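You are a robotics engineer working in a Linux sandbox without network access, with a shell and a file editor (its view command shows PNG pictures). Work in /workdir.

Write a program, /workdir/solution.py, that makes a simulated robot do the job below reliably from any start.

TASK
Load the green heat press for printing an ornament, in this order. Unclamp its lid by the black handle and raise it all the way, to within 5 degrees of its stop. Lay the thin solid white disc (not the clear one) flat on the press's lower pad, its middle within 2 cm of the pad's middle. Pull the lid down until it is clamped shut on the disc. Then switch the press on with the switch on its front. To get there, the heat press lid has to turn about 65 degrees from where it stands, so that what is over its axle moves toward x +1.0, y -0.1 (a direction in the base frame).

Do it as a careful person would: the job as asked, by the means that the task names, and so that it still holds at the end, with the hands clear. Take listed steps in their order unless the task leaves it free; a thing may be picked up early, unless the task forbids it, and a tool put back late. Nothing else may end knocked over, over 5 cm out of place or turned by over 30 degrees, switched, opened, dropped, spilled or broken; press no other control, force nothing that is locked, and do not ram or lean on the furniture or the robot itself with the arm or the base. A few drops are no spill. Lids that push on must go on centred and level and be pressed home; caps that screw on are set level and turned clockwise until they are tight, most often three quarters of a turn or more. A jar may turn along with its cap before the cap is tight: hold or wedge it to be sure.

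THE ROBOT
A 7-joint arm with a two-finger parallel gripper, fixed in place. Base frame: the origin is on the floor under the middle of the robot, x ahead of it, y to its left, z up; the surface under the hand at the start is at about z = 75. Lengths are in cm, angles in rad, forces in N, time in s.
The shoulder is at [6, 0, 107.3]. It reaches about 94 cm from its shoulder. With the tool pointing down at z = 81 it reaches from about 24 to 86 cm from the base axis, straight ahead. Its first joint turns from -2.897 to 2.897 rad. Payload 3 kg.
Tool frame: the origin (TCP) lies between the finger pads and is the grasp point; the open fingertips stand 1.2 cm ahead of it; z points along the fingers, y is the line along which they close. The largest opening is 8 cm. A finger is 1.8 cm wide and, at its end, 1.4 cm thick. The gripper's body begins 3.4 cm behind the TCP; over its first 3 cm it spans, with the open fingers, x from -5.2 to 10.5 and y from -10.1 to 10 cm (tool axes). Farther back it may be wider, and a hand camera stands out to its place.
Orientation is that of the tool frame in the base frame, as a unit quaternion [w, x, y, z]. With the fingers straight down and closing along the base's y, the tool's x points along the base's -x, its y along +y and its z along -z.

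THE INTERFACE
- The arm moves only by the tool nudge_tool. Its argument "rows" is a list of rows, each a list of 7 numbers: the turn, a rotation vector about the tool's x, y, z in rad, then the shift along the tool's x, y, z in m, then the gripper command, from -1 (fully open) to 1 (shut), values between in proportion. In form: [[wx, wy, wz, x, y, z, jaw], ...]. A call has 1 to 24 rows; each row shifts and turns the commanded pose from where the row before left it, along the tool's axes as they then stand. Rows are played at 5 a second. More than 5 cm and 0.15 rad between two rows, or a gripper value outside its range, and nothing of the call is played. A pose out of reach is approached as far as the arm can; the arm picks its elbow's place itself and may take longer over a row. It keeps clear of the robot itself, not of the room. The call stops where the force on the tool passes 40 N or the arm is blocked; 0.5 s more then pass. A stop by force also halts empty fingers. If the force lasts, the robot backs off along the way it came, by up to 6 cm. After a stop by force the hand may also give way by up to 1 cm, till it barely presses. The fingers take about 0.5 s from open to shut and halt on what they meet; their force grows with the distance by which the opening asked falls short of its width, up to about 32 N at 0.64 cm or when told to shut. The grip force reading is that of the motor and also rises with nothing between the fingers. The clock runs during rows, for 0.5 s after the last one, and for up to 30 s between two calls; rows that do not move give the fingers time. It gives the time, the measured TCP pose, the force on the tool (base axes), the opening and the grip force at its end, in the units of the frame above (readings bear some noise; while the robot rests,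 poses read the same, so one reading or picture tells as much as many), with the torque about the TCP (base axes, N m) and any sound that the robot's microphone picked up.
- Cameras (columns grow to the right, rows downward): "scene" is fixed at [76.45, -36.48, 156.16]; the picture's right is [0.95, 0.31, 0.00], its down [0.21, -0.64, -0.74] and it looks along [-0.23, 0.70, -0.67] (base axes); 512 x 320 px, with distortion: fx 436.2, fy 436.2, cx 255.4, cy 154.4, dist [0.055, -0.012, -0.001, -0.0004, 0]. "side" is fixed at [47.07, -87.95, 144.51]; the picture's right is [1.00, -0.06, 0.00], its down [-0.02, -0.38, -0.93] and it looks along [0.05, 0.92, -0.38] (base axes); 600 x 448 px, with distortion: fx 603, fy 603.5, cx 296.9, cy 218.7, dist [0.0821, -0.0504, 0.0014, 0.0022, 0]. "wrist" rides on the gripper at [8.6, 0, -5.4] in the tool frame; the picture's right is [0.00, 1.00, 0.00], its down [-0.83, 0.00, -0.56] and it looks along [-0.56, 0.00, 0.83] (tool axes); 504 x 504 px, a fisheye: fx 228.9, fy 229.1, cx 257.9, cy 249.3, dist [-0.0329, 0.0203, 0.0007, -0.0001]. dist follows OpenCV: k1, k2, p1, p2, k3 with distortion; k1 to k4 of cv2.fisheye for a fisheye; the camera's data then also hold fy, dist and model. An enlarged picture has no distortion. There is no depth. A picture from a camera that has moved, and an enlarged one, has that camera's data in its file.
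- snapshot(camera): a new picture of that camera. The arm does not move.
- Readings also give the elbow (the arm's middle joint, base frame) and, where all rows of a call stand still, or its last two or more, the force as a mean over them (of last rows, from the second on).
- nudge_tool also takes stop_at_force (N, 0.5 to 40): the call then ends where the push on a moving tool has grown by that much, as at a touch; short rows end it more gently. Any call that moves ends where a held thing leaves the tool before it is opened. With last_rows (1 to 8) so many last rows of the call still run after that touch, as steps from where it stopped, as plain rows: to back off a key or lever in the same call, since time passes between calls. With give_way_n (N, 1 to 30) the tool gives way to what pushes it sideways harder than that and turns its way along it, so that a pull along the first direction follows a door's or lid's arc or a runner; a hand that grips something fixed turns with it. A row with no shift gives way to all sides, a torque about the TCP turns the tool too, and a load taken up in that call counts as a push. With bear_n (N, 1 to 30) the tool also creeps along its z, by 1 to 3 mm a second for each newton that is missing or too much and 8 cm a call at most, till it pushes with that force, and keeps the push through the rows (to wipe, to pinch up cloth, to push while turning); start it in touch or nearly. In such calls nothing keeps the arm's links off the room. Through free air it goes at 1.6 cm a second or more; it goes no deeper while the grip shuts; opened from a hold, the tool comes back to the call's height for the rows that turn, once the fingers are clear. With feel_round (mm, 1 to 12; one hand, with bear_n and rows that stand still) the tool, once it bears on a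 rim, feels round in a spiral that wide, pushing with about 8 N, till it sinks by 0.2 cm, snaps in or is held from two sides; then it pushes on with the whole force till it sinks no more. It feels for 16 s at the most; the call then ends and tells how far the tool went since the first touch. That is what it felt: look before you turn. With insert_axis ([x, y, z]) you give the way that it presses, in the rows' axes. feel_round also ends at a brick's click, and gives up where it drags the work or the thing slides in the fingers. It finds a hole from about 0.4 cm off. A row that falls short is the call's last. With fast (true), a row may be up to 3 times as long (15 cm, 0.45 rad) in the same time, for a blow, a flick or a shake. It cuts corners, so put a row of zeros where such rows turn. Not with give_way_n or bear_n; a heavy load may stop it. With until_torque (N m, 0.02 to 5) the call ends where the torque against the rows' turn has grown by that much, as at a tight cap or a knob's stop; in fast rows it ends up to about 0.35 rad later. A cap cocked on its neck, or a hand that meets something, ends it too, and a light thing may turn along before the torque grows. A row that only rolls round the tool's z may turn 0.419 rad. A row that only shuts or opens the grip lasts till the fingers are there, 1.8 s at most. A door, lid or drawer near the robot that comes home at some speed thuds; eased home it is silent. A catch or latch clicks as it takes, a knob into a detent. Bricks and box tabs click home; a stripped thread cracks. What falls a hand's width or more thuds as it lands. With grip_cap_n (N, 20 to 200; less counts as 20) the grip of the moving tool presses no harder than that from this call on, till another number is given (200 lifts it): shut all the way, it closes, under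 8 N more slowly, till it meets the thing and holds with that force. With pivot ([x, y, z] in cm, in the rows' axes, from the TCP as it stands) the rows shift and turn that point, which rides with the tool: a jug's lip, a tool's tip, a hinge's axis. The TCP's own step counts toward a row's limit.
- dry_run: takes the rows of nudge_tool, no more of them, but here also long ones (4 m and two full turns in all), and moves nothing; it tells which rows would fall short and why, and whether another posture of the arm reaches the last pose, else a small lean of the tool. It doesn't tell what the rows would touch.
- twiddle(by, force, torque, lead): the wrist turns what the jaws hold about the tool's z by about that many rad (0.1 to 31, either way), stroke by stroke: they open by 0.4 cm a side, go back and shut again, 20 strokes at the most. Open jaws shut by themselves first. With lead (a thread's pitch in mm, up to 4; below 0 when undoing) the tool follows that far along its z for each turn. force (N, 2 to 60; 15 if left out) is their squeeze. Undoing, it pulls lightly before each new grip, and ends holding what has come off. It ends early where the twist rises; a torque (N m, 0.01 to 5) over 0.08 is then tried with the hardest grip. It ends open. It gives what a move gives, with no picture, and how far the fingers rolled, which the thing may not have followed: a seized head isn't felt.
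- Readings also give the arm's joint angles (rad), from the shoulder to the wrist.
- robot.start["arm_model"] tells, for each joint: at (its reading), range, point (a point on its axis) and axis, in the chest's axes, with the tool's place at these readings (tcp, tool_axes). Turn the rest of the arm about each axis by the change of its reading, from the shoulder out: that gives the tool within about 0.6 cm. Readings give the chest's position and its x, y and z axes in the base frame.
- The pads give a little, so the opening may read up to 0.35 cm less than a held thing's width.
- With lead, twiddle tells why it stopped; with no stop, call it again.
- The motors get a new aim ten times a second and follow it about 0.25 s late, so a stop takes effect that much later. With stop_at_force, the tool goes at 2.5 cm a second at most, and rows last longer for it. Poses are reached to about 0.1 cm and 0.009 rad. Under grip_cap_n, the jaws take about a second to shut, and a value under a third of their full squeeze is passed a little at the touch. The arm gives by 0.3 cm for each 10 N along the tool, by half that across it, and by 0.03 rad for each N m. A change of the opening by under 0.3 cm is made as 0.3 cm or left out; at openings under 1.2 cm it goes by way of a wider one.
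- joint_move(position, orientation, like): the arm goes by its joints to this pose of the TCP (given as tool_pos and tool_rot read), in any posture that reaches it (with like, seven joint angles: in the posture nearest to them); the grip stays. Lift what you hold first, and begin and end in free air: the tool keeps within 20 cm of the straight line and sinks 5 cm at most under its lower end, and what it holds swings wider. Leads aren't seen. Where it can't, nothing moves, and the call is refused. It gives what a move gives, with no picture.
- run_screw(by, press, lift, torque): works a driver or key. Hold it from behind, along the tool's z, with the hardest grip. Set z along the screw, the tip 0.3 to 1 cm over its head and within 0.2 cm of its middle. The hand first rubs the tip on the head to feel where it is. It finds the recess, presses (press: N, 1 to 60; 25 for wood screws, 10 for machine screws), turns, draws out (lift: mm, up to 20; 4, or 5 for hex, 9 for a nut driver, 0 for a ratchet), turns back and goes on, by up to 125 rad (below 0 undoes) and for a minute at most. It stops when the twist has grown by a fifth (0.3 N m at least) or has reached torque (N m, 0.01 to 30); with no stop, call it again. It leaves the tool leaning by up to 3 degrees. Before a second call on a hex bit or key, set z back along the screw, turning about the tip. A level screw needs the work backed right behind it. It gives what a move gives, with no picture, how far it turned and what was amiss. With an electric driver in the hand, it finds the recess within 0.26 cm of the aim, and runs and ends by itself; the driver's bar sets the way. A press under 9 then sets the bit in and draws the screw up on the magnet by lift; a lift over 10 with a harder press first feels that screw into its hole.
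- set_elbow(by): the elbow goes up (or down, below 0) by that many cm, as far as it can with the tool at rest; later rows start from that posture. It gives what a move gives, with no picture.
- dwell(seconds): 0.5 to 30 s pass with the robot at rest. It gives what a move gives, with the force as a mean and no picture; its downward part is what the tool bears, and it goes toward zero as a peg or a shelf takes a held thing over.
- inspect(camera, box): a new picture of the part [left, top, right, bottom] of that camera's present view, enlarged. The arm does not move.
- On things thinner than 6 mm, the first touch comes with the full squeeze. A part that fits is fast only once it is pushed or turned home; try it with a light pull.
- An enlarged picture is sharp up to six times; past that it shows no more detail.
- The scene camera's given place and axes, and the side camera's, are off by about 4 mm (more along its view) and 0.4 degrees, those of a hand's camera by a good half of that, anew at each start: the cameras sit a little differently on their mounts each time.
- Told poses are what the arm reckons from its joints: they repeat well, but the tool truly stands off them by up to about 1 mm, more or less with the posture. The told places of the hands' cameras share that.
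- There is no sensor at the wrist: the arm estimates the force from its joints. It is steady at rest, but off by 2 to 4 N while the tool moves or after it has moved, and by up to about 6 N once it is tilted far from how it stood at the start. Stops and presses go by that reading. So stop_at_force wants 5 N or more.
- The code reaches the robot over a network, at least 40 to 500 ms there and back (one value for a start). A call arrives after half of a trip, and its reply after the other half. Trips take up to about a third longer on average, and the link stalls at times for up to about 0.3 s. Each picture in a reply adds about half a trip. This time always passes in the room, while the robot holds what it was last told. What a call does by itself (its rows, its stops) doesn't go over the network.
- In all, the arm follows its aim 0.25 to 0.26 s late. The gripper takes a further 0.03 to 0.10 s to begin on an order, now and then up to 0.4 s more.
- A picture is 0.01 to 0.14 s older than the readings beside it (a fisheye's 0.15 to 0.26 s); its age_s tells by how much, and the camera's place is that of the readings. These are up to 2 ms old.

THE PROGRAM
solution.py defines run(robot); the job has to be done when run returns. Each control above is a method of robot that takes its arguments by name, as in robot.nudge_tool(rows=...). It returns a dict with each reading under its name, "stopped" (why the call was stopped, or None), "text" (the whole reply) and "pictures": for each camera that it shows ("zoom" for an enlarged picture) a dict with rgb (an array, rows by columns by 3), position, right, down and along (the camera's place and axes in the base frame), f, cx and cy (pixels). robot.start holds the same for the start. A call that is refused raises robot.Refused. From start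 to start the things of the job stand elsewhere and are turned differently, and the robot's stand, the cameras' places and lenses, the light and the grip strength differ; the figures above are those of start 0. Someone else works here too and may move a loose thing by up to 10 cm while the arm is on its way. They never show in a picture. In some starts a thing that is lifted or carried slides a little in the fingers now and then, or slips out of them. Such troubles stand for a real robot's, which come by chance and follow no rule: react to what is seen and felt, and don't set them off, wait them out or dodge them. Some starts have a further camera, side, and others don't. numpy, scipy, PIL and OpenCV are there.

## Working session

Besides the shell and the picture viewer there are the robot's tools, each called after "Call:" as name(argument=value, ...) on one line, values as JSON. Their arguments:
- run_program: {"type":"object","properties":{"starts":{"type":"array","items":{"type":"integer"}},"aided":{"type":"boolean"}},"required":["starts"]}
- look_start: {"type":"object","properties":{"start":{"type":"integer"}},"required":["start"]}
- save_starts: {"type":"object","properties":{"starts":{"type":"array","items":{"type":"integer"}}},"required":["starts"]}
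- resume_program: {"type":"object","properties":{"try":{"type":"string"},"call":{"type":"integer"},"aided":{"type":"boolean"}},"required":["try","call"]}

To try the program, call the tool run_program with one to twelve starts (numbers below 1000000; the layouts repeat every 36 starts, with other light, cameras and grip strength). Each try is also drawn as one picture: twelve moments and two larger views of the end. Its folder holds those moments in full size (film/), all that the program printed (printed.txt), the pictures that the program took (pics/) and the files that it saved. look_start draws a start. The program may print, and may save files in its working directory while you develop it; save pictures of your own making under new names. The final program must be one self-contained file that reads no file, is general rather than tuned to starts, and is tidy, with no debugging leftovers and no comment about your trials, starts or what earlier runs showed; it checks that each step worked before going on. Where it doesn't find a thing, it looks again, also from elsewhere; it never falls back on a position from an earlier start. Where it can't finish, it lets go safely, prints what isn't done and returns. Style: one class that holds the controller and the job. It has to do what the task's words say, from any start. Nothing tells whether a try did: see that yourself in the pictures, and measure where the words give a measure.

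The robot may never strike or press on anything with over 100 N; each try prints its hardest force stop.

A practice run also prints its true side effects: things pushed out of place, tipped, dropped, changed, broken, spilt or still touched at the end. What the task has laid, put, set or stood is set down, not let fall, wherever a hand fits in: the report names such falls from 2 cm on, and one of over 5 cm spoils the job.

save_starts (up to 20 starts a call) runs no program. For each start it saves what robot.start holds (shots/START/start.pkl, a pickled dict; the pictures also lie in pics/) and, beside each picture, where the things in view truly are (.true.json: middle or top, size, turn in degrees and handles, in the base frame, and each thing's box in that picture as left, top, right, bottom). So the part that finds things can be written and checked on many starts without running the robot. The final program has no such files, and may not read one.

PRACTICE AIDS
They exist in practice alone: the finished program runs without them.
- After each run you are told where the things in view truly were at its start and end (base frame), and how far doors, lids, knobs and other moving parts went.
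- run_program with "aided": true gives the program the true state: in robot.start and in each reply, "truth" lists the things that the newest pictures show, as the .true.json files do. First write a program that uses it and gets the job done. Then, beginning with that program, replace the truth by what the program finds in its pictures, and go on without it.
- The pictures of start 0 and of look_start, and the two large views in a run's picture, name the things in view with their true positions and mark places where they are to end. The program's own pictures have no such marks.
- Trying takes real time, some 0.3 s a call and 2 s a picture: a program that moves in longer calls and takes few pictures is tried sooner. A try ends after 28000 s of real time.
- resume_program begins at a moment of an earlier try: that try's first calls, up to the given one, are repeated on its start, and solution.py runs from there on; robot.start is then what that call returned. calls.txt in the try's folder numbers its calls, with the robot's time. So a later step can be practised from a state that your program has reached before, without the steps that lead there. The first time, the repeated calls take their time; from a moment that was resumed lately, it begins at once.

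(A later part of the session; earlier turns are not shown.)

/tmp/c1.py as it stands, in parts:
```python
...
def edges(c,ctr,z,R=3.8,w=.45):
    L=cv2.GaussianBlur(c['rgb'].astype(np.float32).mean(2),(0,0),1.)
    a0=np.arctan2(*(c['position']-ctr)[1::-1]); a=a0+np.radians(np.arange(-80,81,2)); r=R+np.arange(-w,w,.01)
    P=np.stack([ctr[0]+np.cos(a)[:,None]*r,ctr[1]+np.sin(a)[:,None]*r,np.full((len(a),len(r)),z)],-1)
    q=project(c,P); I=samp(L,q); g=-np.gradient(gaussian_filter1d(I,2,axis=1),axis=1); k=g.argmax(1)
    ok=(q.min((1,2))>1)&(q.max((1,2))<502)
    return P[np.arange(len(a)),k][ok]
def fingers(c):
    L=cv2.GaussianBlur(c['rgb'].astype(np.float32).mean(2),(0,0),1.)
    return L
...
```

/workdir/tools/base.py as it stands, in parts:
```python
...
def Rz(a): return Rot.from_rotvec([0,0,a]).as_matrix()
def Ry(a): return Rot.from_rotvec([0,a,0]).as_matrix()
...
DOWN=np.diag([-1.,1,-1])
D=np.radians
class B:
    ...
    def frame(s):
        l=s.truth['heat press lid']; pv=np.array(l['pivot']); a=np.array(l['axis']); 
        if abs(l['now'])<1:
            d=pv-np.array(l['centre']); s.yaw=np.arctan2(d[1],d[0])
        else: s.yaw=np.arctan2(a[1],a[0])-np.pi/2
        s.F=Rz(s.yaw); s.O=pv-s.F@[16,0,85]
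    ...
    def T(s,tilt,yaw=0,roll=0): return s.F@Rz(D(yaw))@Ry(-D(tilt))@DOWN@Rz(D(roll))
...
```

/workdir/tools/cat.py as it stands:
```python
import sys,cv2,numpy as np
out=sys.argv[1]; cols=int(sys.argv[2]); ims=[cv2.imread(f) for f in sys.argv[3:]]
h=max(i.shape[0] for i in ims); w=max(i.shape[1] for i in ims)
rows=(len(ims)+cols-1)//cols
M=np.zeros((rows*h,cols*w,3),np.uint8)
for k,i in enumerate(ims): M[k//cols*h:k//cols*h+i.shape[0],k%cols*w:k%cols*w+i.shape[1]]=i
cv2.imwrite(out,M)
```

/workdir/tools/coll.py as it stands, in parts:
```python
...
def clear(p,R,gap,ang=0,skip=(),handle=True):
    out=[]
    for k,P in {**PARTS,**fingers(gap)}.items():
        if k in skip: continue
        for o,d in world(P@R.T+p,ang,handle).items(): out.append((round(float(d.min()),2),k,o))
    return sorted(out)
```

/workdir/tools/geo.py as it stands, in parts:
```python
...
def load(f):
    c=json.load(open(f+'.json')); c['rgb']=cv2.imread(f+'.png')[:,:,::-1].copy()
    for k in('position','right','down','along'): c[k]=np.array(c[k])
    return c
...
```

Create /workdir/solution.py:
```python
"""Loads the green heat press: raise the lid, lay the white disc on the pad, clamp the lid, switch on.

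Lengths are in cm and angles in degrees. The press's own frame has its origin on the floor under the
middle of the pad: u runs back to the hinge, v to the left, z up. Things are found by sliding models
of their outlines over pictures from the hand's camera.
"""
import cv2
import numpy as np
from scipy.ndimage import gaussian_filter, map_coordinates
from scipy.spatial.transform import Rotation

UP = np.array([0.0, 0.0, 1.0])
TABLE_Z = 75.0
PAD_Z = 81.0
PIVOT = np.array([16.0, 0.0, 85.0])
HANDLE = np.array([-11.5, 0.0, 90.0])
HANDLE_WIDTH = 2.4
LID_STOP = 65.0
CLAMP_RANGE = 9.0               # below this angle the clamp pulls the lid shut
SWITCH_OFF = np.array([-9.7, -4.3, 77.1])
SWITCH_TRAVEL = 1.4             # toward -v
DISC_RADIUS = 3.7               # of its white face
DISC_THICKNESS = 0.3
DISC_WIDTH = 7.45               # the opening of the jaws round it
FINGERTIP = 1.25                # height of the TCP over a surface that the fingertips touch
FULL_GAP = 8.0


# ---------------------------------------------------------------- geometry and pictures

def turn(axis, degrees):
    return Rotation.from_euler(axis, degrees, degrees=True).as_matrix()


def bearing(vector):
    return np.degrees(np.arctan2(vector[1], vector[0]))


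def tool_axes(yaw, tilt, roll=0.0):
    """Fingers down, leaning by tilt toward the heading yaw, then rolled about themselves."""
    return turn("z", yaw) @ turn("y", 180 - tilt) @ turn("z", roll)


def circle(count, middle=0.0, half=180.0):
    """Level unit vectors spread over an arc."""
    angles = np.radians(middle + half * ((2 * np.arange(count) + 1) / count - 1))
    return np.stack([np.cos(angles), np.sin(angles), 0 * angles], -1)


def square(centre, extent, step):
    """A level grid of points round a centre."""
    x, y = np.meshgrid(*[np.arange(-extent, extent + step / 2, step)] * 2)
    return centre + np.stack([x, y, 0 * x], -1)


def on_lid(points, angle):
    """Where points of the shut lid come to lie at a lid angle, in the press's frame."""
    return PIVOT + (np.asarray(points) - PIVOT) @ turn("y", angle).T


def on_table(poses, points):
    """Points of the press in the base frame, for each of its poses (x, y, yaw)."""
    cos, sin = np.cos(np.radians(poses[:, 2:])), np.sin(np.radians(poses[:, 2:]))
    u, v, z = points.T
    return np.stack([poses[:, :1] + cos * u - sin * v, poses[:, 1:2] + sin * u + cos * v, z + 0 * cos], -1)


def project(pic, points):
    """The columns and rows at which base-frame points appear in a picture."""
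    offset = np.asarray(points, float) - pic["position"]
    x, y, z = (offset @ np.asarray(pic[axis]) for axis in ("right", "down", "along"))
    k = pic.get("dist")
    if pic.get("model") == "fisheye":
        radius = np.hypot(x, y) + 1e-9
        angle = np.arctan2(radius, z)
        gain = angle * np.polyval([*k[::-1], 1], angle ** 2) / radius
    else:
        gain = 1 / np.maximum(z, 1e-3)
        if k is not None:
            gain = gain * np.polyval([k[1], k[0], 1], np.minimum((x * x + y * y) * gain ** 2, 1))
    return np.stack([pic["cx"] + pic["f"] * gain * x, pic["cy"] + pic.get("fy", pic["f"]) * gain * y], -1)


def sample(image, pic, points, outside="nearest"):
    """An image's values at base-frame points."""
    at = project(pic, points)
    return map_coordinates(image, [at[..., 1], at[..., 0]], order=1, mode=outside)


def shades(pic, place, blur):
    """Measures of colour that exposure leaves alone, blurred by so many cm at a place."""
    sigma = max(0.6, blur * pic["f"] / np.linalg.norm(place - pic["position"]))
    r, g, b = cv2.split(cv2.GaussianBlur(pic["rgb"].astype(np.float32), (0, 0), sigma))

    def excess(more, less):
        return (more - less) / (more + less + 10)

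    light = np.log((r + g + b) / 3 + 8)
    return {"light": light, "dark": -light, "yellow": excess(np.minimum(r, g), b),
            "red": excess(r, np.maximum(g, b)), "brown": excess(r, b)}


def outline(shade, contrast, corners, spacing=0.4):
    """A flat polygon that has more of a shade than its surround, as edge points with inward normals."""
    corners = np.array(corners, float)
    following = np.roll(corners, -1, 0)
    axis = np.cross(corners, following).sum(0)
    points, normals = [], []
    for a, b in zip(corners, following):
        count = max(1, round(np.linalg.norm(b - a) / spacing))
        inward = np.cross(axis, b - a)
        points += [a + (b - a) * (i + 0.5) / count for i in range(count)]
        normals += [inward / np.linalg.norm(inward)] * count
    return shade, contrast, np.array(points), np.array(normals)


def front_plate(u, right, left, bottom, top):
    return [(u, right, bottom), (u, left, bottom), (u, left, top), (u, right, top)]


DISPLAY = outline("dark", 1.0, front_plate(-9.0, 0.35, 7.68, 76.4, 78.05))
SWITCH_LEGEND = outline("light", 0.8, front_plate(-9.0, -6.72, -3.28, 77.98, 78.87))
LABEL_CORNERS = front_plate(-8.22, -6.05, 6.05, 83.35, 84.66)
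LABEL = outline("yellow", 0.5, LABEL_CORNERS)
# An open finger's black pad as the hand's camera sees it, laid on the tool's y-z plane.
FINGER_PAD = [(3.61, -0.97), (4.36, -0.98), (5.31, 0.02), (5.46, 0.02), (5.46, 1.7), (4.27, 1.68), (4.08, 1.38),
              (4.08, 1.16), (3.86, 1.03), (3.68, 0.62), (3.61, 0.03), (3.75, -0.18), (3.61, -0.39)]
FINGERS = [outline("dark", 0.8, [(0, side * y, z) for y, z in FINGER_PAD], 0.2) for side in (1, -1)]


def fit(pic, outlines, place, guess, span, per_cm, coarse, fine):
    """Searches, coarse to fine, for the parameters at which outlines lie on the picture's edges.

    place(parameters, points) puts model points into the base frame; per_cm tells how much of each
    parameter moves them by 1 cm. Gives the parameters and a score from -1 to 1.
    """
    best, span, per_cm = (np.array(value, float) for value in (guess, span, per_cm))
    middle = place(best[None], outlines[0][2]).mean((0, 1))
    step = coarse
    while step > 0.01:
        reach = max(step, fine)
        images = shades(pic, middle, reach / 2)
        ticks = [np.arange(-n, n + 1) * step * k for n, k in zip(np.round(span / per_cm / step), per_cm)]
        tries = best + np.stack(np.meshgrid(*ticks), -1).reshape(-1, len(best))
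        scores = 0
        for shade, contrast, points, normals in outlines:
            inside, outside = (sample(images[shade], pic, place(tries, points + side * reach * normals))
                               for side in (1, -1))
            scores = scores + np.tanh((inside - outside) / contrast).mean(1) / len(outlines)
        best, span, step = tries[scores.argmax()], 1.5 * step * per_cm, step / 2
    return best, scores.max()


def green_place(pics):
    """The place within reach that most pictures show in the press's blue-green, or None."""
    points = square(np.array([0, 0, PAD_Z + 2]), 100, 1.0)
    votes = 0
    for pic in pics:
        rgb = cv2.GaussianBlur(pic["rgb"].astype(np.float32), (0, 0), 1)
        white = np.median(rgb[rgb.sum(2) >= np.percentile(rgb.sum(2), 60)], 0)
        r, g, b = cv2.split(rgb * (white[1] / white))
        green = (g - r > 0.16 * (g + r + 10)) & (b - r > 0.5 * (g - r)) & (b < 1.12 * g)
        votes = votes + sample(green.astype(np.float32), pic, points, "constant")
    distance = np.linalg.norm(points[..., :2], axis=-1)
    votes = gaussian_filter(votes * (distance > 35) * (distance < 100), 6)
    return points.reshape(-1, 3)[votes.argmax()] if votes.max() > 0.2 else None


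def round_things(pic, centre, extent, count):
    """The likeliest middles of bright, disc-sized circles on the level of centre, best first."""
    step = 0.15
    points = square(centre, extent, step)
    light = sample(shades(pic, centre, 0.1)["light"], pic, points)

    def shifted(by):
        matrix = np.float32([[1, 0, -by[0] / step], [0, 1, -by[1] / step]])
        return cv2.warpAffine(light, matrix, light.shape, borderMode=cv2.BORDER_REPLICATE)

    score = np.mean([np.tanh((shifted((DISC_RADIUS - 0.35) * way) - shifted((DISC_RADIUS + 0.2) * way)) / 0.05)
                     for way in circle(32)], 0)
    score -= 0.7 * np.maximum(gaussian_filter(score, 1.5 / step), 0)
    found = []
    while len(found) < count and score.max() > 0.4:
        found.append(points.reshape(-1, 3)[score.argmax()])
        score[np.linalg.norm(points - found[-1], axis=-1) < 3] = 0
    return found


def fit_disc(pic, guess):
    """Fits a circle to the half of a disc's edge that faces the camera, where its rim shows.

    Gives the middle, the radius, the edge's score and by how much the rim is browner than the face.
    """
    ways = circle(60, bearing(pic["position"] - guess), 95)

    def place(circles, points):
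        x, y, radius = circles.T[:, :, None]
        scale = radius / DISC_RADIUS
        return np.stack([x + scale * points[:, 0], y + scale * points[:, 1], guess[2] + 0 * scale * points[:, 2]], -1)

    (x, y, radius), score = fit(pic, [("light", 0.4, DISC_RADIUS * ways, -ways)], place,
                                [*guess[:2], DISC_RADIUS], [0.7, 0.7, 0.25], [1, 1, 1], 0.12, 0.05)
    middle, near = np.array([x, y, guess[2]]), ways[15:45]
    brown = shades(pic, middle, 0.02)["brown"]
    rim, face = middle + (radius + 0.06) * near - 0.12 * UP, middle + (radius - 0.4) * near
    return middle, radius, score, np.median(sample(brown, pic, rim) - sample(brown, pic, face))


# ---------------------------------------------------------------- the controller and the job

class HeatPressJob:
    def __init__(self, robot):
        self.robot = robot
        self.reading = robot.start
        self.aim = None                     # the pose last commanded, while it is known
        self.gap = FULL_GAP                 # the opening last commanded
        self.holding = None                 # "handle", "disc" or None
        self.clicked = False
        self.camera_shift = np.zeros(3)     # from the hand camera's told place to its true one, in tool axes
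        self.first_pose = self.place, self.axes
        self.press = None                   # x, y, yaw
        self.lid = 0.0
        self.other_discs = []

    # ---- moving

    @property
    def place(self):
        return np.array(self.reading["tool_pos"], float)

    @property
    def axes(self):
        w, x, y, z = self.reading["tool_rot"]
        return Rotation.from_quat([x, y, z, w]).as_matrix()

    def play(self, rows, **options):
        """Plays rows with the present opening; tells whether they ran to their end."""
        jaw = 1 - 2 * self.gap / FULL_GAP
        for first in range(0, len(rows), 24):
            self.reading = self.robot.nudge_tool(
                rows=[[*map(float, row), jaw] for row in rows[first:first + 24]], **options)
            self.clicked |= "click" in self.reading["text"]
            if self.reading["stopped"]:
                self.aim = None
                return False
        return True

    def move(self, *poses, step=4.0, **options):
        """Leads the tool along straight lines through poses, by step cm a row; tells whether it wasn't stopped.

        Rows go on from the commanded pose, which the measured one stands in for unless the handle is held.
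        """
        place, axes = self.place, self.axes
        if self.aim and (self.holding == "handle" or (
                np.linalg.norm(self.aim[0] - place) < 0.15
                and Rotation.from_matrix(axes.T @ self.aim[1]).magnitude() < 0.012)):
            place, axes = self.aim
        rows = []
        for next_place, next_axes in poses:
            shift, spin = next_place - place, Rotation.from_matrix(axes.T @ next_axes).as_rotvec()
            count = int(max(np.linalg.norm(shift) / step, np.linalg.norm(spin) / 0.13)) + 1
            for _ in range(count):
                rows.append([*spin / count, *axes.T @ shift / count / 100])
                axes = axes @ Rotation.from_rotvec(spin / count).as_matrix()
            place = next_place
        self.aim = place, axes
        return self.play(rows + [[0] * 6] * 2, **options)

    def travel(self, *poses, step=4.0):
        """A move through free air, which has to arrive."""
        if not self.move(*poses, step=step):
            raise RuntimeError(f"the arm was stopped on its way ({self.reading['stopped']})")

    def set_gap(self, gap, **options):
        self.gap = gap
        self.play([[0] * 6] * 2, **options)
        return self.reading["finger_gap"]

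    def back_off(self, distance):
        self.move((self.place - distance * self.axes[:, 2], self.axes), step=2)

    def touch_down(self, place, axes, surface):
        """Lowers the fingertips gently on to a surface; tells how far over it they were stopped."""
        spot = place * [1, 1, 0] + (surface + FINGERTIP) * UP
        if self.move((spot + 0.6 * UP, axes), step=0.3, stop_at_force=8):
            self.move((spot + 0.5 * UP, axes))
            self.move((spot - 0.25 * UP, axes), step=0.05, stop_at_force=5)
        return self.place[2] - spot[2]

    # ---- the press's frame

    def at(self, *point):
        """Points of the press's frame, given as u, v, z or as an array, in the base frame."""
        return np.squeeze(point) @ turn("z", self.press[2]).T + [*self.press[:2], 0]

    def local(self, place):
        return (place - [*self.press[:2], 0]) @ turn("z", self.press[2])

    def facing(self, tilt, yaw=0.0, roll=0.0):
        return tool_axes(self.press[2] + yaw, tilt, roll)

    def handle_pose(self, angle, pull=0.0):
        """The grip on the handle, pulled toward the front by so much. Near the clamp it turns with the lid."""
        tilt = np.interp(angle, [-CLAMP_RANGE, CLAMP_RANGE], [60 + CLAMP_RANGE, 60 - CLAMP_RANGE])
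        return self.at(on_lid(HANDLE, angle) - [pull, 0, 0]), self.facing(tilt, roll=-90)

    # ---- seeing

    def look(self, points):
        """An enlarged picture of some points from the hand's camera."""
        camera = dict(self.robot.start["pictures"]["wrist"])
        first_place, first_axes = self.first_pose
        at = project(camera, first_place + (np.asarray(points) - self.place) @ self.axes @ first_axes.T)
        size = np.array(camera["rgb"].shape[1::-1])
        low = np.clip(at.min(0), 0, size - 41)
        high = np.clip(at.max(0), low + 40, size - 1)
        pic = dict(self.robot.inspect(camera="wrist", box=[int(edge) for edge in (*low, *high)])["pictures"]["zoom"])
        pic["position"] = np.array(pic["position"]) + self.axes @ self.camera_shift
        return pic

    def calibrate(self):
        """Finds the hand camera's true place from where it sees the open fingers."""
        place, axes = self.place, self.axes
        pic = self.look(place + np.array([(0, y, z) for y in (-6, 6) for z in (-1.5, 2.5)]) @ axes.T)
        shift, score = fit(pic, FINGERS, lambda shifts, points: place + (points - shifts[:, None]) @ axes.T,
                           [0, 0, 0], [1, 1, 1], [1, 1, 1], 0.2, 0.06)
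        if score > 0.4:
            self.camera_shift += shift
        print("calib", self.camera_shift.round(2), round(score, 2))

    def search_green(self):
        """The press's rough place, from all cameras, turning the hand round the robot where needed."""
        for heading in (None, 0, 50, 100, -50, -100):
            if heading is not None:
                for way in np.linspace(bearing(self.place), heading, 4):
                    self.travel((turn("z", way) @ [45, 0, 118], tool_axes(way, 10)))
            place = green_place([self.robot.snapshot(camera=name)["pictures"][name]
                                 for name in self.robot.start["pictures"]])
            if place is not None:
                yield place

    def find_press(self):
        """Finds the press without knowing where it stood, its lid being as last seen."""
        label = outline("yellow", 0.5, on_lid(LABEL_CORNERS, self.lid))
        for rough in self.search_green():
            heading = bearing(rough)
            self.travel((rough + turn("z", heading) @ [-35, 0, 26], tool_axes(heading, 10 + 0.4 * self.lid)))
            self.calibrate()
            pic = self.look(np.vstack([rough + 17 * circle(8) + rise * UP for rise in (-6, 0.4 * self.lid)]))
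            pose, score = fit(pic, [label, DISPLAY, SWITCH_LEGEND], on_table,
                              [*rough[:2], heading], [9, 9, 60], [1, 1, 6], 0.6, 0.12)
            print("find", pose.round(2), round(score, 2))
            if score > 0.35:
                self.press = pose
                return
        raise RuntimeError("the press is not to be seen")

    def measure_press(self, highest_lid):
        """Renews the press's pose and its lid's angle from where the hand is; tells whether it could."""
        angles = np.linspace(0, highest_lid, 3)
        pic = self.look(self.at(np.vstack([front_plate(-9, -11, 11, TABLE_Z - 1, PAD_Z)]
                                          + [on_lid(front_plate(-8, -8, 8, 81, 87), a) for a in angles])))
        pose, score = fit(pic, [DISPLAY, SWITCH_LEGEND], on_table, self.press, [2.4, 2.4, 8], [1, 1, 6], 0.3, 0.12)
        (lid,), lid_score = fit(
            pic, [LABEL], lambda tries, points: np.array([on_table(pose[None], on_lid(points, a))[0] for a, in tries]),
            [highest_lid / 2], [highest_lid / 2 + 3], [2.4], 0.3, 0.12)
        print("press", pose.round(2), round(score, 2), "lid", round(lid, 1), round(lid_score, 2))
        if score < 0.35 or lid_score < 0.2:
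            return False
        self.press, self.lid = pose, lid
        return True

    def overview(self):
        """Measures the press and its lid from in front of it, searching anew if it has gone."""
        for side in (-4, -12, -4):
            self.travel((self.at(-26, side, 112), self.facing(35, -side - 4)))
            if self.measure_press(LID_STOP + 3):
                return
            if side == -12:
                self.find_press()
        raise RuntimeError("the press can't be made out")

    def see_disc(self, centre, extent, brown=-1.0):
        """The middle of the white disc's face, on the level of centre and near it, or None.

        The clear disc is wider, and has neither a strong edge nor a brown rim.
        """
        found = None
        others = round_things(self.look(centre + extent * circle(8)), centre, extent, 4)
        for guess in others:
            middle, radius, edge, rim = fit_disc(self.look(guess + 5.5 * circle(8)), guess)
            print("disc", self.local(middle).round(2), "r %.2f e %.2f b %.2f" % (radius, edge, rim))
            if edge > 0.45 and abs(radius - DISC_RADIUS) < 0.12 and rim > brown:
                found = middle
                break
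        return found

    def find_disc(self):
        """Searches the table in front of the machines for the white disc."""
        for u, v in ((-30, -20), (-24, -35), (-24, -3), (-30, -55)):
            self.travel((self.at(u, v, 112), self.facing(0)))
            disc = self.see_disc(self.at(-26, v, TABLE_Z + DISC_THICKNESS), 36)
            if disc is not None:
                return disc
        raise RuntimeError("the white disc is not to be seen")

    def disc_on_pad(self):
        return self.see_disc(self.at(-2, 0, PAD_Z + DISC_THICKNESS), 9)

    def switch_position(self):
        """How far the red slider stands toward its mark I, as a share of its travel."""
        offsets = np.array([(0, v, z) for v in np.arange(-3.5, 2, 0.05) for z in np.arange(-0.5, 0.51, 0.1)])
        points = self.at(SWITCH_OFF + offsets)
        pic = self.look(self.at(SWITCH_OFF + front_plate(0, -5, 4, -3, 3)))
        red = sample(shades(pic, points[0], 0.03)["red"], pic, points) > 0.25
        return -offsets[red, 1].mean() / SWITCH_TRAVEL if red.sum() > 60 else 0.0

    # ---- the lid

    def take_handle(self):
        """Grips the handle of the lid as it stands; tells whether the fingers have it."""
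        place, axes = self.handle_pose(self.lid)
        self.gap = 6.0
        via = self.at(-25, -6, 108), self.facing(30, roll=-55)
        self.travel(via, (place - 10 * axes[:, 2], axes))
        if self.lid < CLAMP_RANGE and not self.measure_press(CLAMP_RANGE):
            self.travel(via)
            return False
        place, axes = self.handle_pose(self.lid)
        self.travel((place - 5 * axes[:, 2], axes), step=1.5)
        if self.move((place, axes), step=0.5, stop_at_force=10):
            self.holding = "handle"
            if abs(self.set_gap(0, grip_cap_n=200) - HANDLE_WIDTH) < 0.35:
                return True
        self.leave_handle()
        return False

    def leave_handle(self):
        self.set_gap(6.0)
        self.holding = None
        self.back_off(10)
        self.gap = FULL_GAP
        self.travel((self.at(-25, -6, 110), self.facing(35, roll=-55)))

    def unclamp(self):
        """Lifts the lid out of its clamp. A pull toward the front keeps the press from tipping back."""
        slip = self.place - self.handle_pose(self.lid)[0]
        print("slip", (slip @ self.axes).round(2), self.reading["grasp_force"])
        poses = []
        for angle in np.linspace(self.lid, CLAMP_RANGE, 19):
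            place, axes = self.handle_pose(angle, np.interp(angle, [0, 3, 6, CLAMP_RANGE], [0, 0.9, 0.9, 0.2]))
            poses.append((place + slip, axes))
        moved = self.move(*poses)
        print("unclamp", moved, self.local(self.place).round(2), self.reading["finger_gap"], self.reading["wrist_force"])
        return moved and abs(self.reading["finger_gap"] - HANDLE_WIDTH) < 0.35

    def swing(self, start, end, step=1.5, **options):
        """Leads the handle along its arc in loose fingers, which let it turn."""
        self.set_gap(HANDLE_WIDTH + 0.4)
        angles = np.linspace(start, end, int(abs(end - start) / 2.5) + 2)
        return self.move(*map(self.handle_pose, angles), step=step, **options)

    def open_lid(self):
        for _ in range(4):
            if self.take_handle():
                if self.lid > CLAMP_RANGE or self.unclamp():
                    if self.swing(max(self.lid, CLAMP_RANGE), LID_STOP - 3):
                        self.swing(LID_STOP - 3, LID_STOP + 1.5, step=0.15, stop_at_force=6)
                    print("top", self.local(self.place).round(2), self.reading["wrist_force"])
                self.leave_handle()
            self.overview()
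            if self.lid > LID_STOP - 3:
                return
        raise RuntimeError("the lid did not open")

    def close_lid(self):
        for _ in range(4):
            self.clicked = False
            if self.take_handle():
                if self.lid < CLAMP_RANGE or self.swing(self.lid, CLAMP_RANGE):
                    self.set_gap(0)
                    angles = np.linspace(min(self.lid, CLAMP_RANGE), -1, 21)
                    if self.move(*map(self.handle_pose, angles)) and not self.clicked:
                        self.move(self.handle_pose(-3), step=0.1, stop_at_force=25)
                    print("shut", self.local(self.place).round(2), self.reading["wrist_force"], self.clicked)
                self.leave_handle()
            self.overview()
            if self.lid < (1.5 if self.clicked else 0.7):
                return
        raise RuntimeError("the lid did not clamp")

    # ---- the disc

    def pick_disc(self, disc, tilt):
        """Lines the open fingers up with the disc and grips it by its rim; tells whether they have it."""
        axes = self.facing(tilt)
        self.travel((disc + 12 * UP, axes))
        for _ in range(6):
            self.travel((disc + 4 * UP, axes), step=2)
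            self.calibrate()
            seen = self.see_disc(disc, 13, brown=0.06)
            if seen is None:
                break
            shift, disc = np.linalg.norm(seen - disc), seen
            if shift > 1.5:
                self.travel((self.place + 4 * UP, axes), (disc + 8 * UP, axes), step=2)
            elif shift < 0.3:
                self.travel((disc + 2.2 * UP, axes), step=1)
                height = self.touch_down(disc, axes, disc[2] - DISC_THICKNESS)
                print("touch", round(height, 2), ((self.place - disc) @ axes).round(2))
                if height < 0.22 and abs(self.set_gap(0, grip_cap_n=25) - DISC_WIDTH) < 0.25:
                    self.holding = "disc"
                    return True
                self.set_gap(FULL_GAP)
        self.travel((self.place + 8 * UP, axes), step=2)
        return False

    def carry_disc(self):
        """Carries the disc low over the table to the pad and sets it down; tells whether it got there."""
        u, v, z = self.local(self.place) + 1.7 * UP
        level, leaning = self.facing(4), self.facing(11)
        way = [(self.at(u, v, z), self.axes)]
        if z < PAD_Z:
            way += [(self.at(min(u, -19), v, z), self.axes), (self.at(-19, -1.5, z), level),
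                    (self.at(-16.5, -1.5, 80), level), (self.at(-13.5, -1.5, 84), leaning)]
        arrived = self.move(*way, (self.at(-0.5, 0, 84), leaning), step=1.5)
        print("carry", arrived, self.local(self.place).round(2), self.reading["finger_gap"], self.reading["stopped"])
        if not arrived or abs(self.reading["finger_gap"] - DISC_WIDTH) > 0.4:
            return False
        height = self.touch_down(self.at(-0.5, 0, 0), leaning, PAD_Z)
        print("down", round(height, 2), self.reading["finger_gap"])
        return True

    def leave_disc(self):
        self.set_gap(FULL_GAP)
        self.holding = None
        u, v, z = self.local(self.place)
        self.travel((self.at(u - 0.5, v, z + 3), self.axes), (self.at(min(u, -16), v, z + 11), self.axes), step=2)

    def load_disc(self):
        for _ in range(6):
            disc = self.disc_on_pad()
            if disc is not None and np.linalg.norm(self.local(disc)[:2]) < 1.4:
                return
            if self.pick_disc(self.find_disc(), 4) if disc is None else self.pick_disc(disc, 11):
                self.carry_disc()
                self.leave_disc()
            self.overview()
            if self.lid < LID_STOP - 4:
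                self.open_lid()
        raise RuntimeError("the disc did not get on to the pad")

    # ---- the switch

    def switch_on(self):
        """Slides the switch with the inner side of one open finger, the hand leaning under the handle."""
        front = self.at(-22, -4, 96), self.facing(5)
        for attempt in range(5):
            self.travel(front)
            if not self.measure_press(CLAMP_RANGE):
                self.overview()
                continue
            position = self.switch_position()
            print("switch", round(position, 2))
            if position > 0.75:
                return
            axes = self.facing(34, -25, -8)
            u, v, z = -12.5 + 0.15 * attempt, -6.2, 77.95
            self.travel((self.at(-22, v, 84), axes), (self.at(-17.5, v, z + 0.5), axes), step=2)
            self.travel((self.at(-16, v, z), axes), step=1)
            if not self.move((self.at(u, v, z), axes), step=0.2, stop_at_force=8):
                u = self.local(self.place)[0] - 0.25
                self.move((self.at(u, v, z), axes))
            print("in", self.local(self.place).round(2))
            self.clicked = False
            self.move((self.at(u, -8.8 - 0.15 * attempt, z), axes), step=0.15)
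            print("slid", self.local(self.place).round(2), self.reading["wrist_force"], self.clicked)
            self.move((self.at(u, -7.3, z), axes), step=0.5)
            self.travel((self.at(-17.5, -7.3, z + 0.5), axes), (self.at(-22, v, 84), axes), step=1.5)
        raise RuntimeError("the switch did not stay on")

    # ---- the job

    def let_go(self):
        """Sets down or frees what the hand holds, and draws it back."""
        if self.holding == "disc":
            self.move((self.place - 10 * UP, self.axes), step=0.1, stop_at_force=5)
        self.set_gap(FULL_GAP)
        self.holding = None
        self.back_off(8)

    def run(self):
        steps = [("find the press", self.find_press), ("raise the lid", self.open_lid),
                 ("lay the disc on the pad", self.load_disc), ("clamp the lid", self.close_lid),
                 ("switch the press on", self.switch_on)]
        for index, (_, step) in enumerate(steps):
            try:
                step()
            except (RuntimeError, self.robot.Refused) as trouble:
                self.let_go()
                print(f"Gave up: {trouble}. Not done: {', '.join(name for name, _ in steps[index:])}.")
                return
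        print("The disc is clamped in the press and the press is on.")


def run(robot):
    HeatPressJob(robot).run()
```

```text
Existing file was successfully overwritten at /workdir/solution.py
```

```bash
cd /workdir; export PYTHONPATH=$PYTHONPATH:tools; python - <<'E'
import solution as S, numpy as np
from base import *
print(S.tool_axes(20,30,-40)-Rz(D(20))@Ry(-D(30))@DOWN@Rz(D(-40)))
print(S.on_lid(S.HANDLE,65))
from coll import clear
for u in(-12.8,-12.5,-12.2,-11.9):
    for v in(-6.2,-8.4): print(u,v,clear(np.array([u,v,77.95]),S.tool_axes(-25,34,-8),8)[:4])
for p,a in (((-22,-6.2,84),(-25,34,-8)),((-19.5,-6.2,81),(-25,34,-8)),((-22,-4,96),(0,5,0)),((-22,-5,90),(-12,20,-4))): print(p,clear(np.array(p),S.tool_axes(*a),8)[:2])
for p in((-.5,0,84),(-.5,0,82.2),(-1,0,85.3),(-3,0,93),(-5,0,93),(-1,0,93)): print(p,clear(np.array(p),S.tool_axes(0,11),8,65)[:3])
E
```

```text
[[0. 0. 0.]
 [0. 0. 0.]
 [0. 0. 0.]]
[  8.90953674   0.         112.03655545]
-12.8 -6.2 [(0.77, 'tipL', 'base'), (1.04, 'tipL', 'table'), (1.36, 'box', 'handle'), (1.41, 'cam', 'table')]
-12.8 -8.4 [(0.77, 'tipL', 'base'), (1.04, 'tipL', 'table'), (1.41, 'cam', 'table'), (1.65, 'up', 'base')]
-12.5 -6.2 [(0.47, 'tipL', 'base'), (1.04, 'tipL', 'table'), (1.29, 'box', 'handle'), (1.35, 'up', 'base')]
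-12.5 -8.4 [(0.47, 'tipL', 'base'), (1.04, 'tipL', 'table'), (1.35, 'up', 'base'), (1.41, 'cam', 'table')]
-12.2 -6.2 [(0.17, 'tipL', 'base'), (1.04, 'tipL', 'table'), (1.06, 'up', 'base'), (1.24, 'box', 'handle')]
-12.2 -8.4 [(0.17, 'tipL', 'base'), (1.04, 'tipL', 'table'), (1.06, 'up', 'base'), (1.34, 'box', 'lid')]
-11.9 -6.2 [(-0.13, 'tipL', 'base'), (0.76, 'up', 'base'), (0.99, 'link', 'handle'), (1.04, 'box', 'lid')]
-11.9 -8.4 [(-0.13, 'tipL', 'base'), (0.76, 'up', 'base'), (1.04, 'box', 'lid'), (1.04, 'tipL', 'table')]
(-22, -6.2, 84) [(6.7, 'box', 'handle'), (6.82, 'body', 'handle')]
(-19.5, -6.2, 81) [(4.09, 'tipL', 'table'), (4.46, 'cam', 'table')]
(-22, -4, 96) [(9.43, 'tipL', 'handle'), (10.05, 'tipR', 'handle')]
(-22, -5, 90) [(7.29, 'tipL', 'handle'), (7.7, 'box', 'handle')]
(-0.5, 0, 84) [(1.65, 'tipL', 'pad'), (1.65, 'tipR', 'pad'), (2.58, 'link', 'lid')]
(-0.5, 0, 82.2) [(-0.15, 'tipL', 'pad'), (-0.15, 'tipR', 'pad'), (1.75, 'tipL', 'base')]
(-1, 0, 85.3) [(2.84, 'link', 'lid'), (2.95, 'tipL', 'pad'), (2.95, 'tipR', 'pad')]
(-3, 0, 93) [(3.11, 'box', 'lid'), (3.33, 'link', 'lid'), (4.73, 'body', 'lid')]
(-5, 0, 93) [(4.92, 'box', 'lid'), (5.32, 'link', 'lid'), (6.65, 'body', 'lid')]
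(-1, 0, 93) [(1.3, 'box', 'lid'), (1.36, 'link', 'lid'), (2.9, 'body', 'lid')]
```

Call:
run_program(starts=[1])

```text
start 1: the program ran to its end; ended at 139 s after 74 calls; force stops 0; side effects: none; picture: runs/011_start1/film.png
truly, at the start (base frame, cm): heat press lid middle [73.6, 32.0, 84.0], turned to -0.0 degrees (shut 0.0, open 65.0); white print blank middle [55.3, 2.6, 75.1], turned 159.0 degrees; heat press switch middle [63.4, 27.7, 77.1], slid to 0.0 (shut 0.0, open 1.4)
truly, at the end (base frame, cm): heat press lid middle [73.6, 32.0, 84.1], turned to 0.1 degrees (shut 0.0, open 65.0); white print blank middle [72.7, 31.9, 81.1], turned 159.0 degrees; heat press switch middle [63.3, 26.3, 77.1], slid to 1.4 (shut 0.0, open 1.4); heat press middle [79.0, 32.0, 81.2], turned -90.0 degrees; start key middle [78.0, 4.0, 98.7], slid to -0.0 (shut 0.0, open 0.2); engraver switch middle [73.4, -1.3, 95.0], slid to 0.0 (shut 0.0, open 1.4); laser engraver middle [84.0, 4.0, 86.8], turned -90.0 degrees; clear acrylic blank middle [64.5, -6.5, 75.1], turned -90.0 degrees; engraver drawer middle [81.5, 4.0, 78.1], slid to 0.0 (shut 0.0, open 15.5)
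truly, parts that move: heat press lid turns from 0 (shut) to 65 (open) degrees: -0 at the start, -0 to 65 on the way, 0.1 at the end; heat press switch slides from 0 (shut) to 14 (open) mm: 0 at the start, 0 to 14 on the way, 14 at the end; engraver switch slides from 0 (shut) to 14 (open) mm: 0 at the start, 0 to 0 on the way, 0 at the end; start key slides from 0 (shut) to 2 (open) mm: -0 at the start, -0 to -0 on the way, -0 at the end; engraver drawer slides from 0 (shut) to 155 (open) mm: 0 at the start, 0 to 0 on the way, 0 at the end; turntable switch slides from 0 (shut) to 14 (open) mm: 0 at the start, 0 to 0 on the way, 0 at the end; turntable plate turns from 0 (shut) to 360 (open) degrees: 0 at the start, 0 to 0 on the way, 0 at the end
calib [-0.29 -0.24  0.19] 0.74
find [72.86 31.92 -0.15] 0.69
press [72.86 32.05 -0.26] 0.79 lid 0.0 0.68
slip [-0.02  0.08 -0.05] 22.1
unclamp True [-1.104e+01 -1.000e-02  9.548e+01] 2.37 [-13.1, -8.7, -2.8]
top [9.1100e+00 1.0000e-02 1.1212e+02] [-3.2, 1.2, -3.9]
press [72.89 31.94 -0.15] 0.76 lid 65.0 0.41
disc [-5.73  3.82 81.3 ] r 3.75 e 0.18 b -0.13
disc [-17.56 -29.32  75.3 ] r 3.73 e 0.98 b 0.13
calib [-0.29 -0.26  0.16] 0.82
disc [-17.62 -29.35  75.3 ] r 3.70 e 0.92 b 0.24
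touch 0.0 [-0.1  -0.05 -0.94]
carry True [-0.54  0.13 83.94] 7.45 None
down 0.08 7.43
press [72.89 31.88 -0.15] 0.78 lid 65.0 0.42
disc [-2.10e-01 -3.00e-02  8.13e+01] r 3.76 e 0.99 b 0.36
shut [-1.150e+01 -7.000e-02  9.003e+01] [-2.8, -2.6, 6.5] True
press [72.95 31.92 -0.15] 0.78 lid 0.2 0.53
press [72.93 31.97 -0.15] 0.7 lid 0.2 0.75
switch -0.0
in [-12.61  -6.25  77.97]
slid [-12.61  -8.35  77.93] [5.3, 14.1, -7.7] True
press [72.33 32.97  6.71] 0.35 lid 1.4 0.24
switch 0.92
The disc is clamped in the press and the press is on.
```

```bash
cd /workdir; ls runs/011_start1/pics | grep png | tr '\n' ' '; python tools/cat.py view/a.png 4 $(ls runs/011_start1/pics/*zoom.png | tail -12)
```

```text
000_scene.png 000_side.png 000_wrist.png 001_scene.png 002_wrist.png 003_side.png 005_zoom.png 006_zoom.png 009_zoom.png 028_zoom.png 029_zoom.png 030_zoom.png 033_zoom.png 034_zoom.png 038_zoom.png 039_zoom.png 040_zoom.png 059_zoom.png 060_zoom.png 061_zoom.png 080_zoom.png 082_zoom.png 083_zoom.png 093_zoom.png 094_zoom.png 
```

View /workdir/view/a.png

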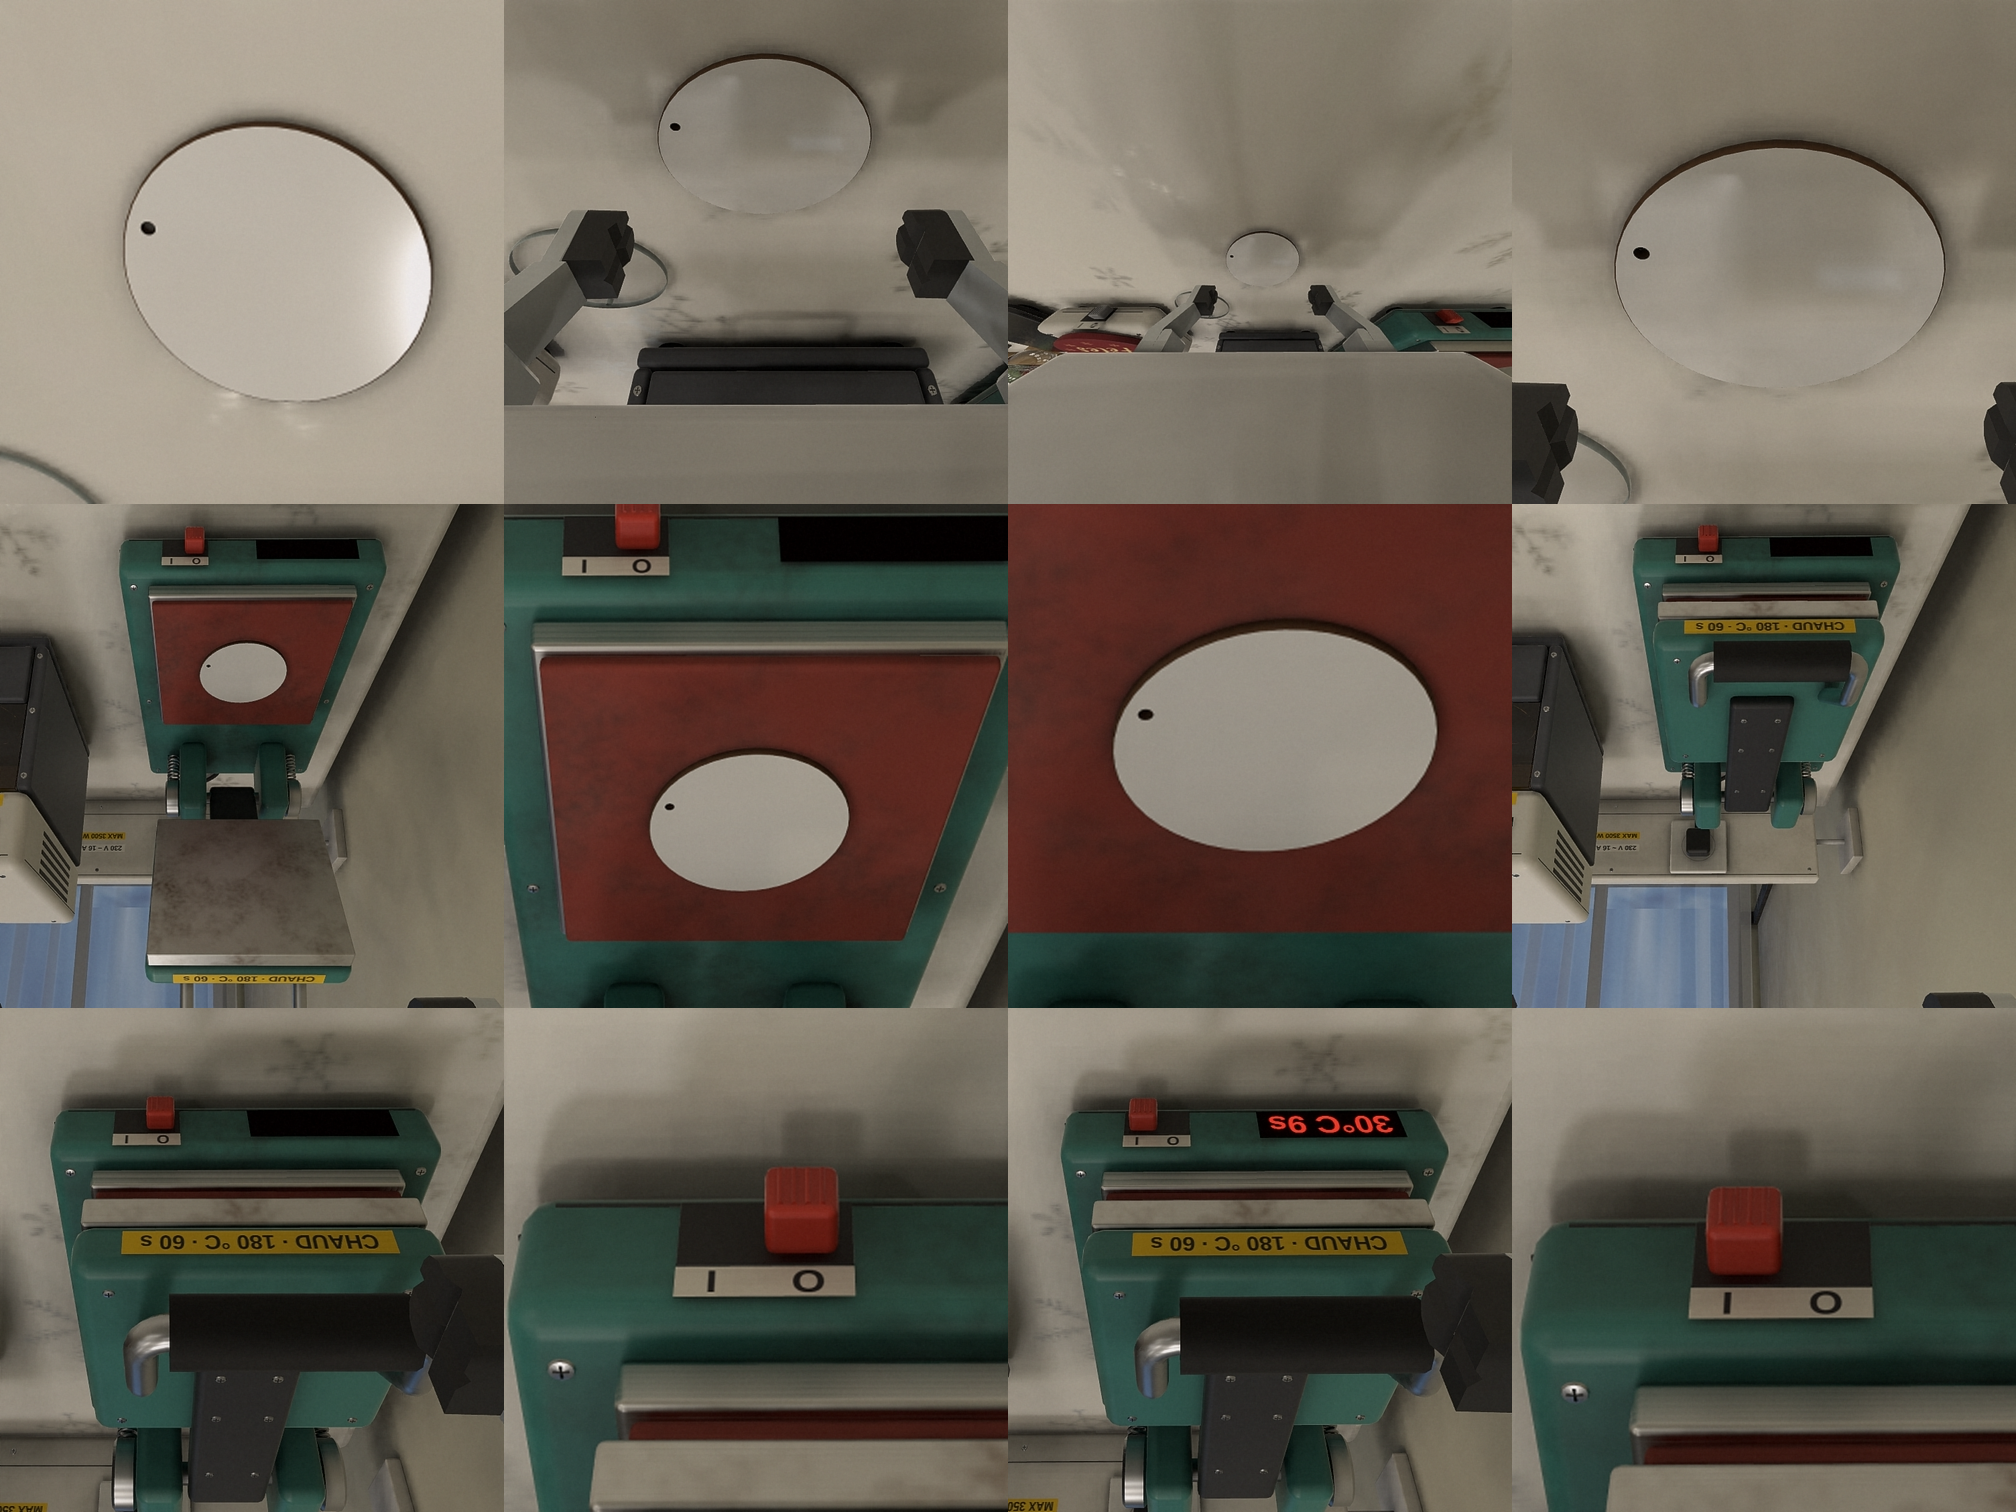

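View /workdir/runs/011_start1/film.png

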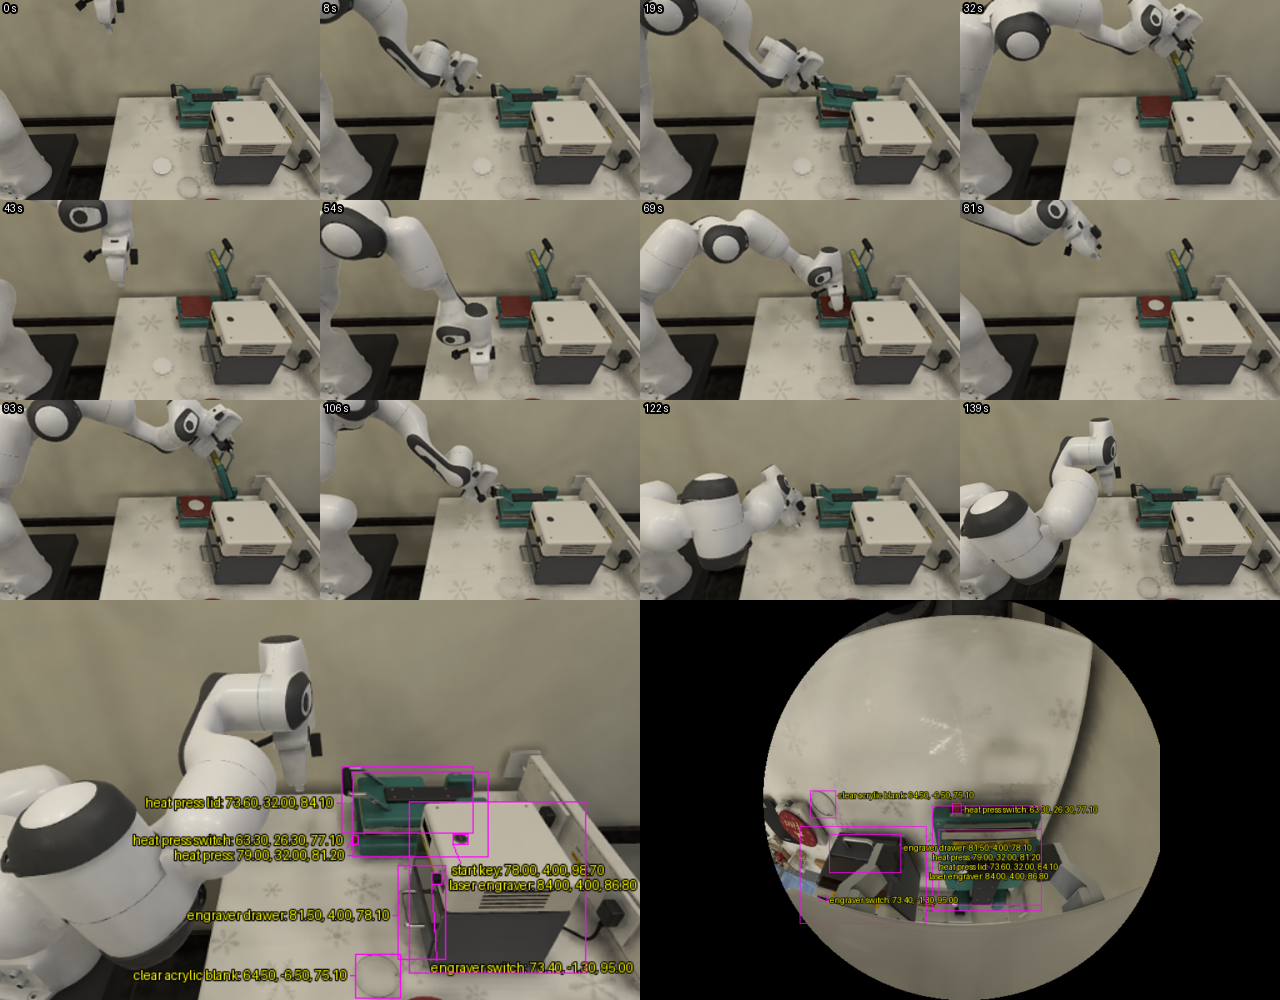

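```bash
cd /workdir; python - <<'E'
s=open('solution.py').read()
s=s.replace('''    r, g, b = cv2.split(cv2.GaussianBlur(pic["rgb"].astype(np.float32), (0, 0), sigma))

    def excess(more, less):
        return (more - less) / (more + less + 10)

    light = np.log((r + g + b) / 3 + 8)
    return {"light": light, "dark": -light, "yellow": excess(np.minimum(r, g), b),
            "red": excess(r, np.maximum(g, b)), "brown": excess(r, b)}
''','''    r, g, b = cv2.split(pic["rgb"].astype(np.float32))
    unlit = np.clip(2 * g - r, 0, g)        # leaves out the display's red digits
    r, g, b, unlit = (cv2.GaussianBlur(plane, (0, 0), sigma) for plane in (r, g, b, unlit))

    def excess(more, less):
        return (more - less) / (more + less + 10)

    return {"light": np.log((r + g + b) / 3 + 8), "dark": -np.log(unlit + 8), "brown": excess(r, b),
            "yellow": excess(np.minimum(r, g), b), "red": excess(r, np.maximum(g, b))}
''')
s=s.replace('UP = np.array([0.0, 0.0, 1.0])','np.set_printoptions(suppress=True)\nUP = np.array([0.0, 0.0, 1.0])')
s=s.replace('print("in", self.local(self.place).round(2))','print("in", self.local(self.place).round(2), self.local(np.array(self.reading["elbow"])).round(0))')
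open('solution.py','w').write(s)
E
export PYTHONPATH=$PYTHONPATH:tools; python - <<'E'
import solution as S, numpy as np
from geo import load
for n in('082','093'):
    pic=load(f'runs/011_start1/pics/{n}_zoom'); pic['position']=pic['position']+S.tool_axes(0,5)@[-.29,-.26,.16]
    print(S.fit(pic,[S.DISPLAY,S.SWITCH_LEGEND],S.on_table,[72.9,32,0],[2.4,2.4,8],[1,1,6],.3,.12))
E
```

```text
(array([72.95625, 31.98125, -0.1125 ]), np.float32(0.7542012))
(array([72.975  , 31.98125, -0.1125 ]), np.float32(0.75675184))
```

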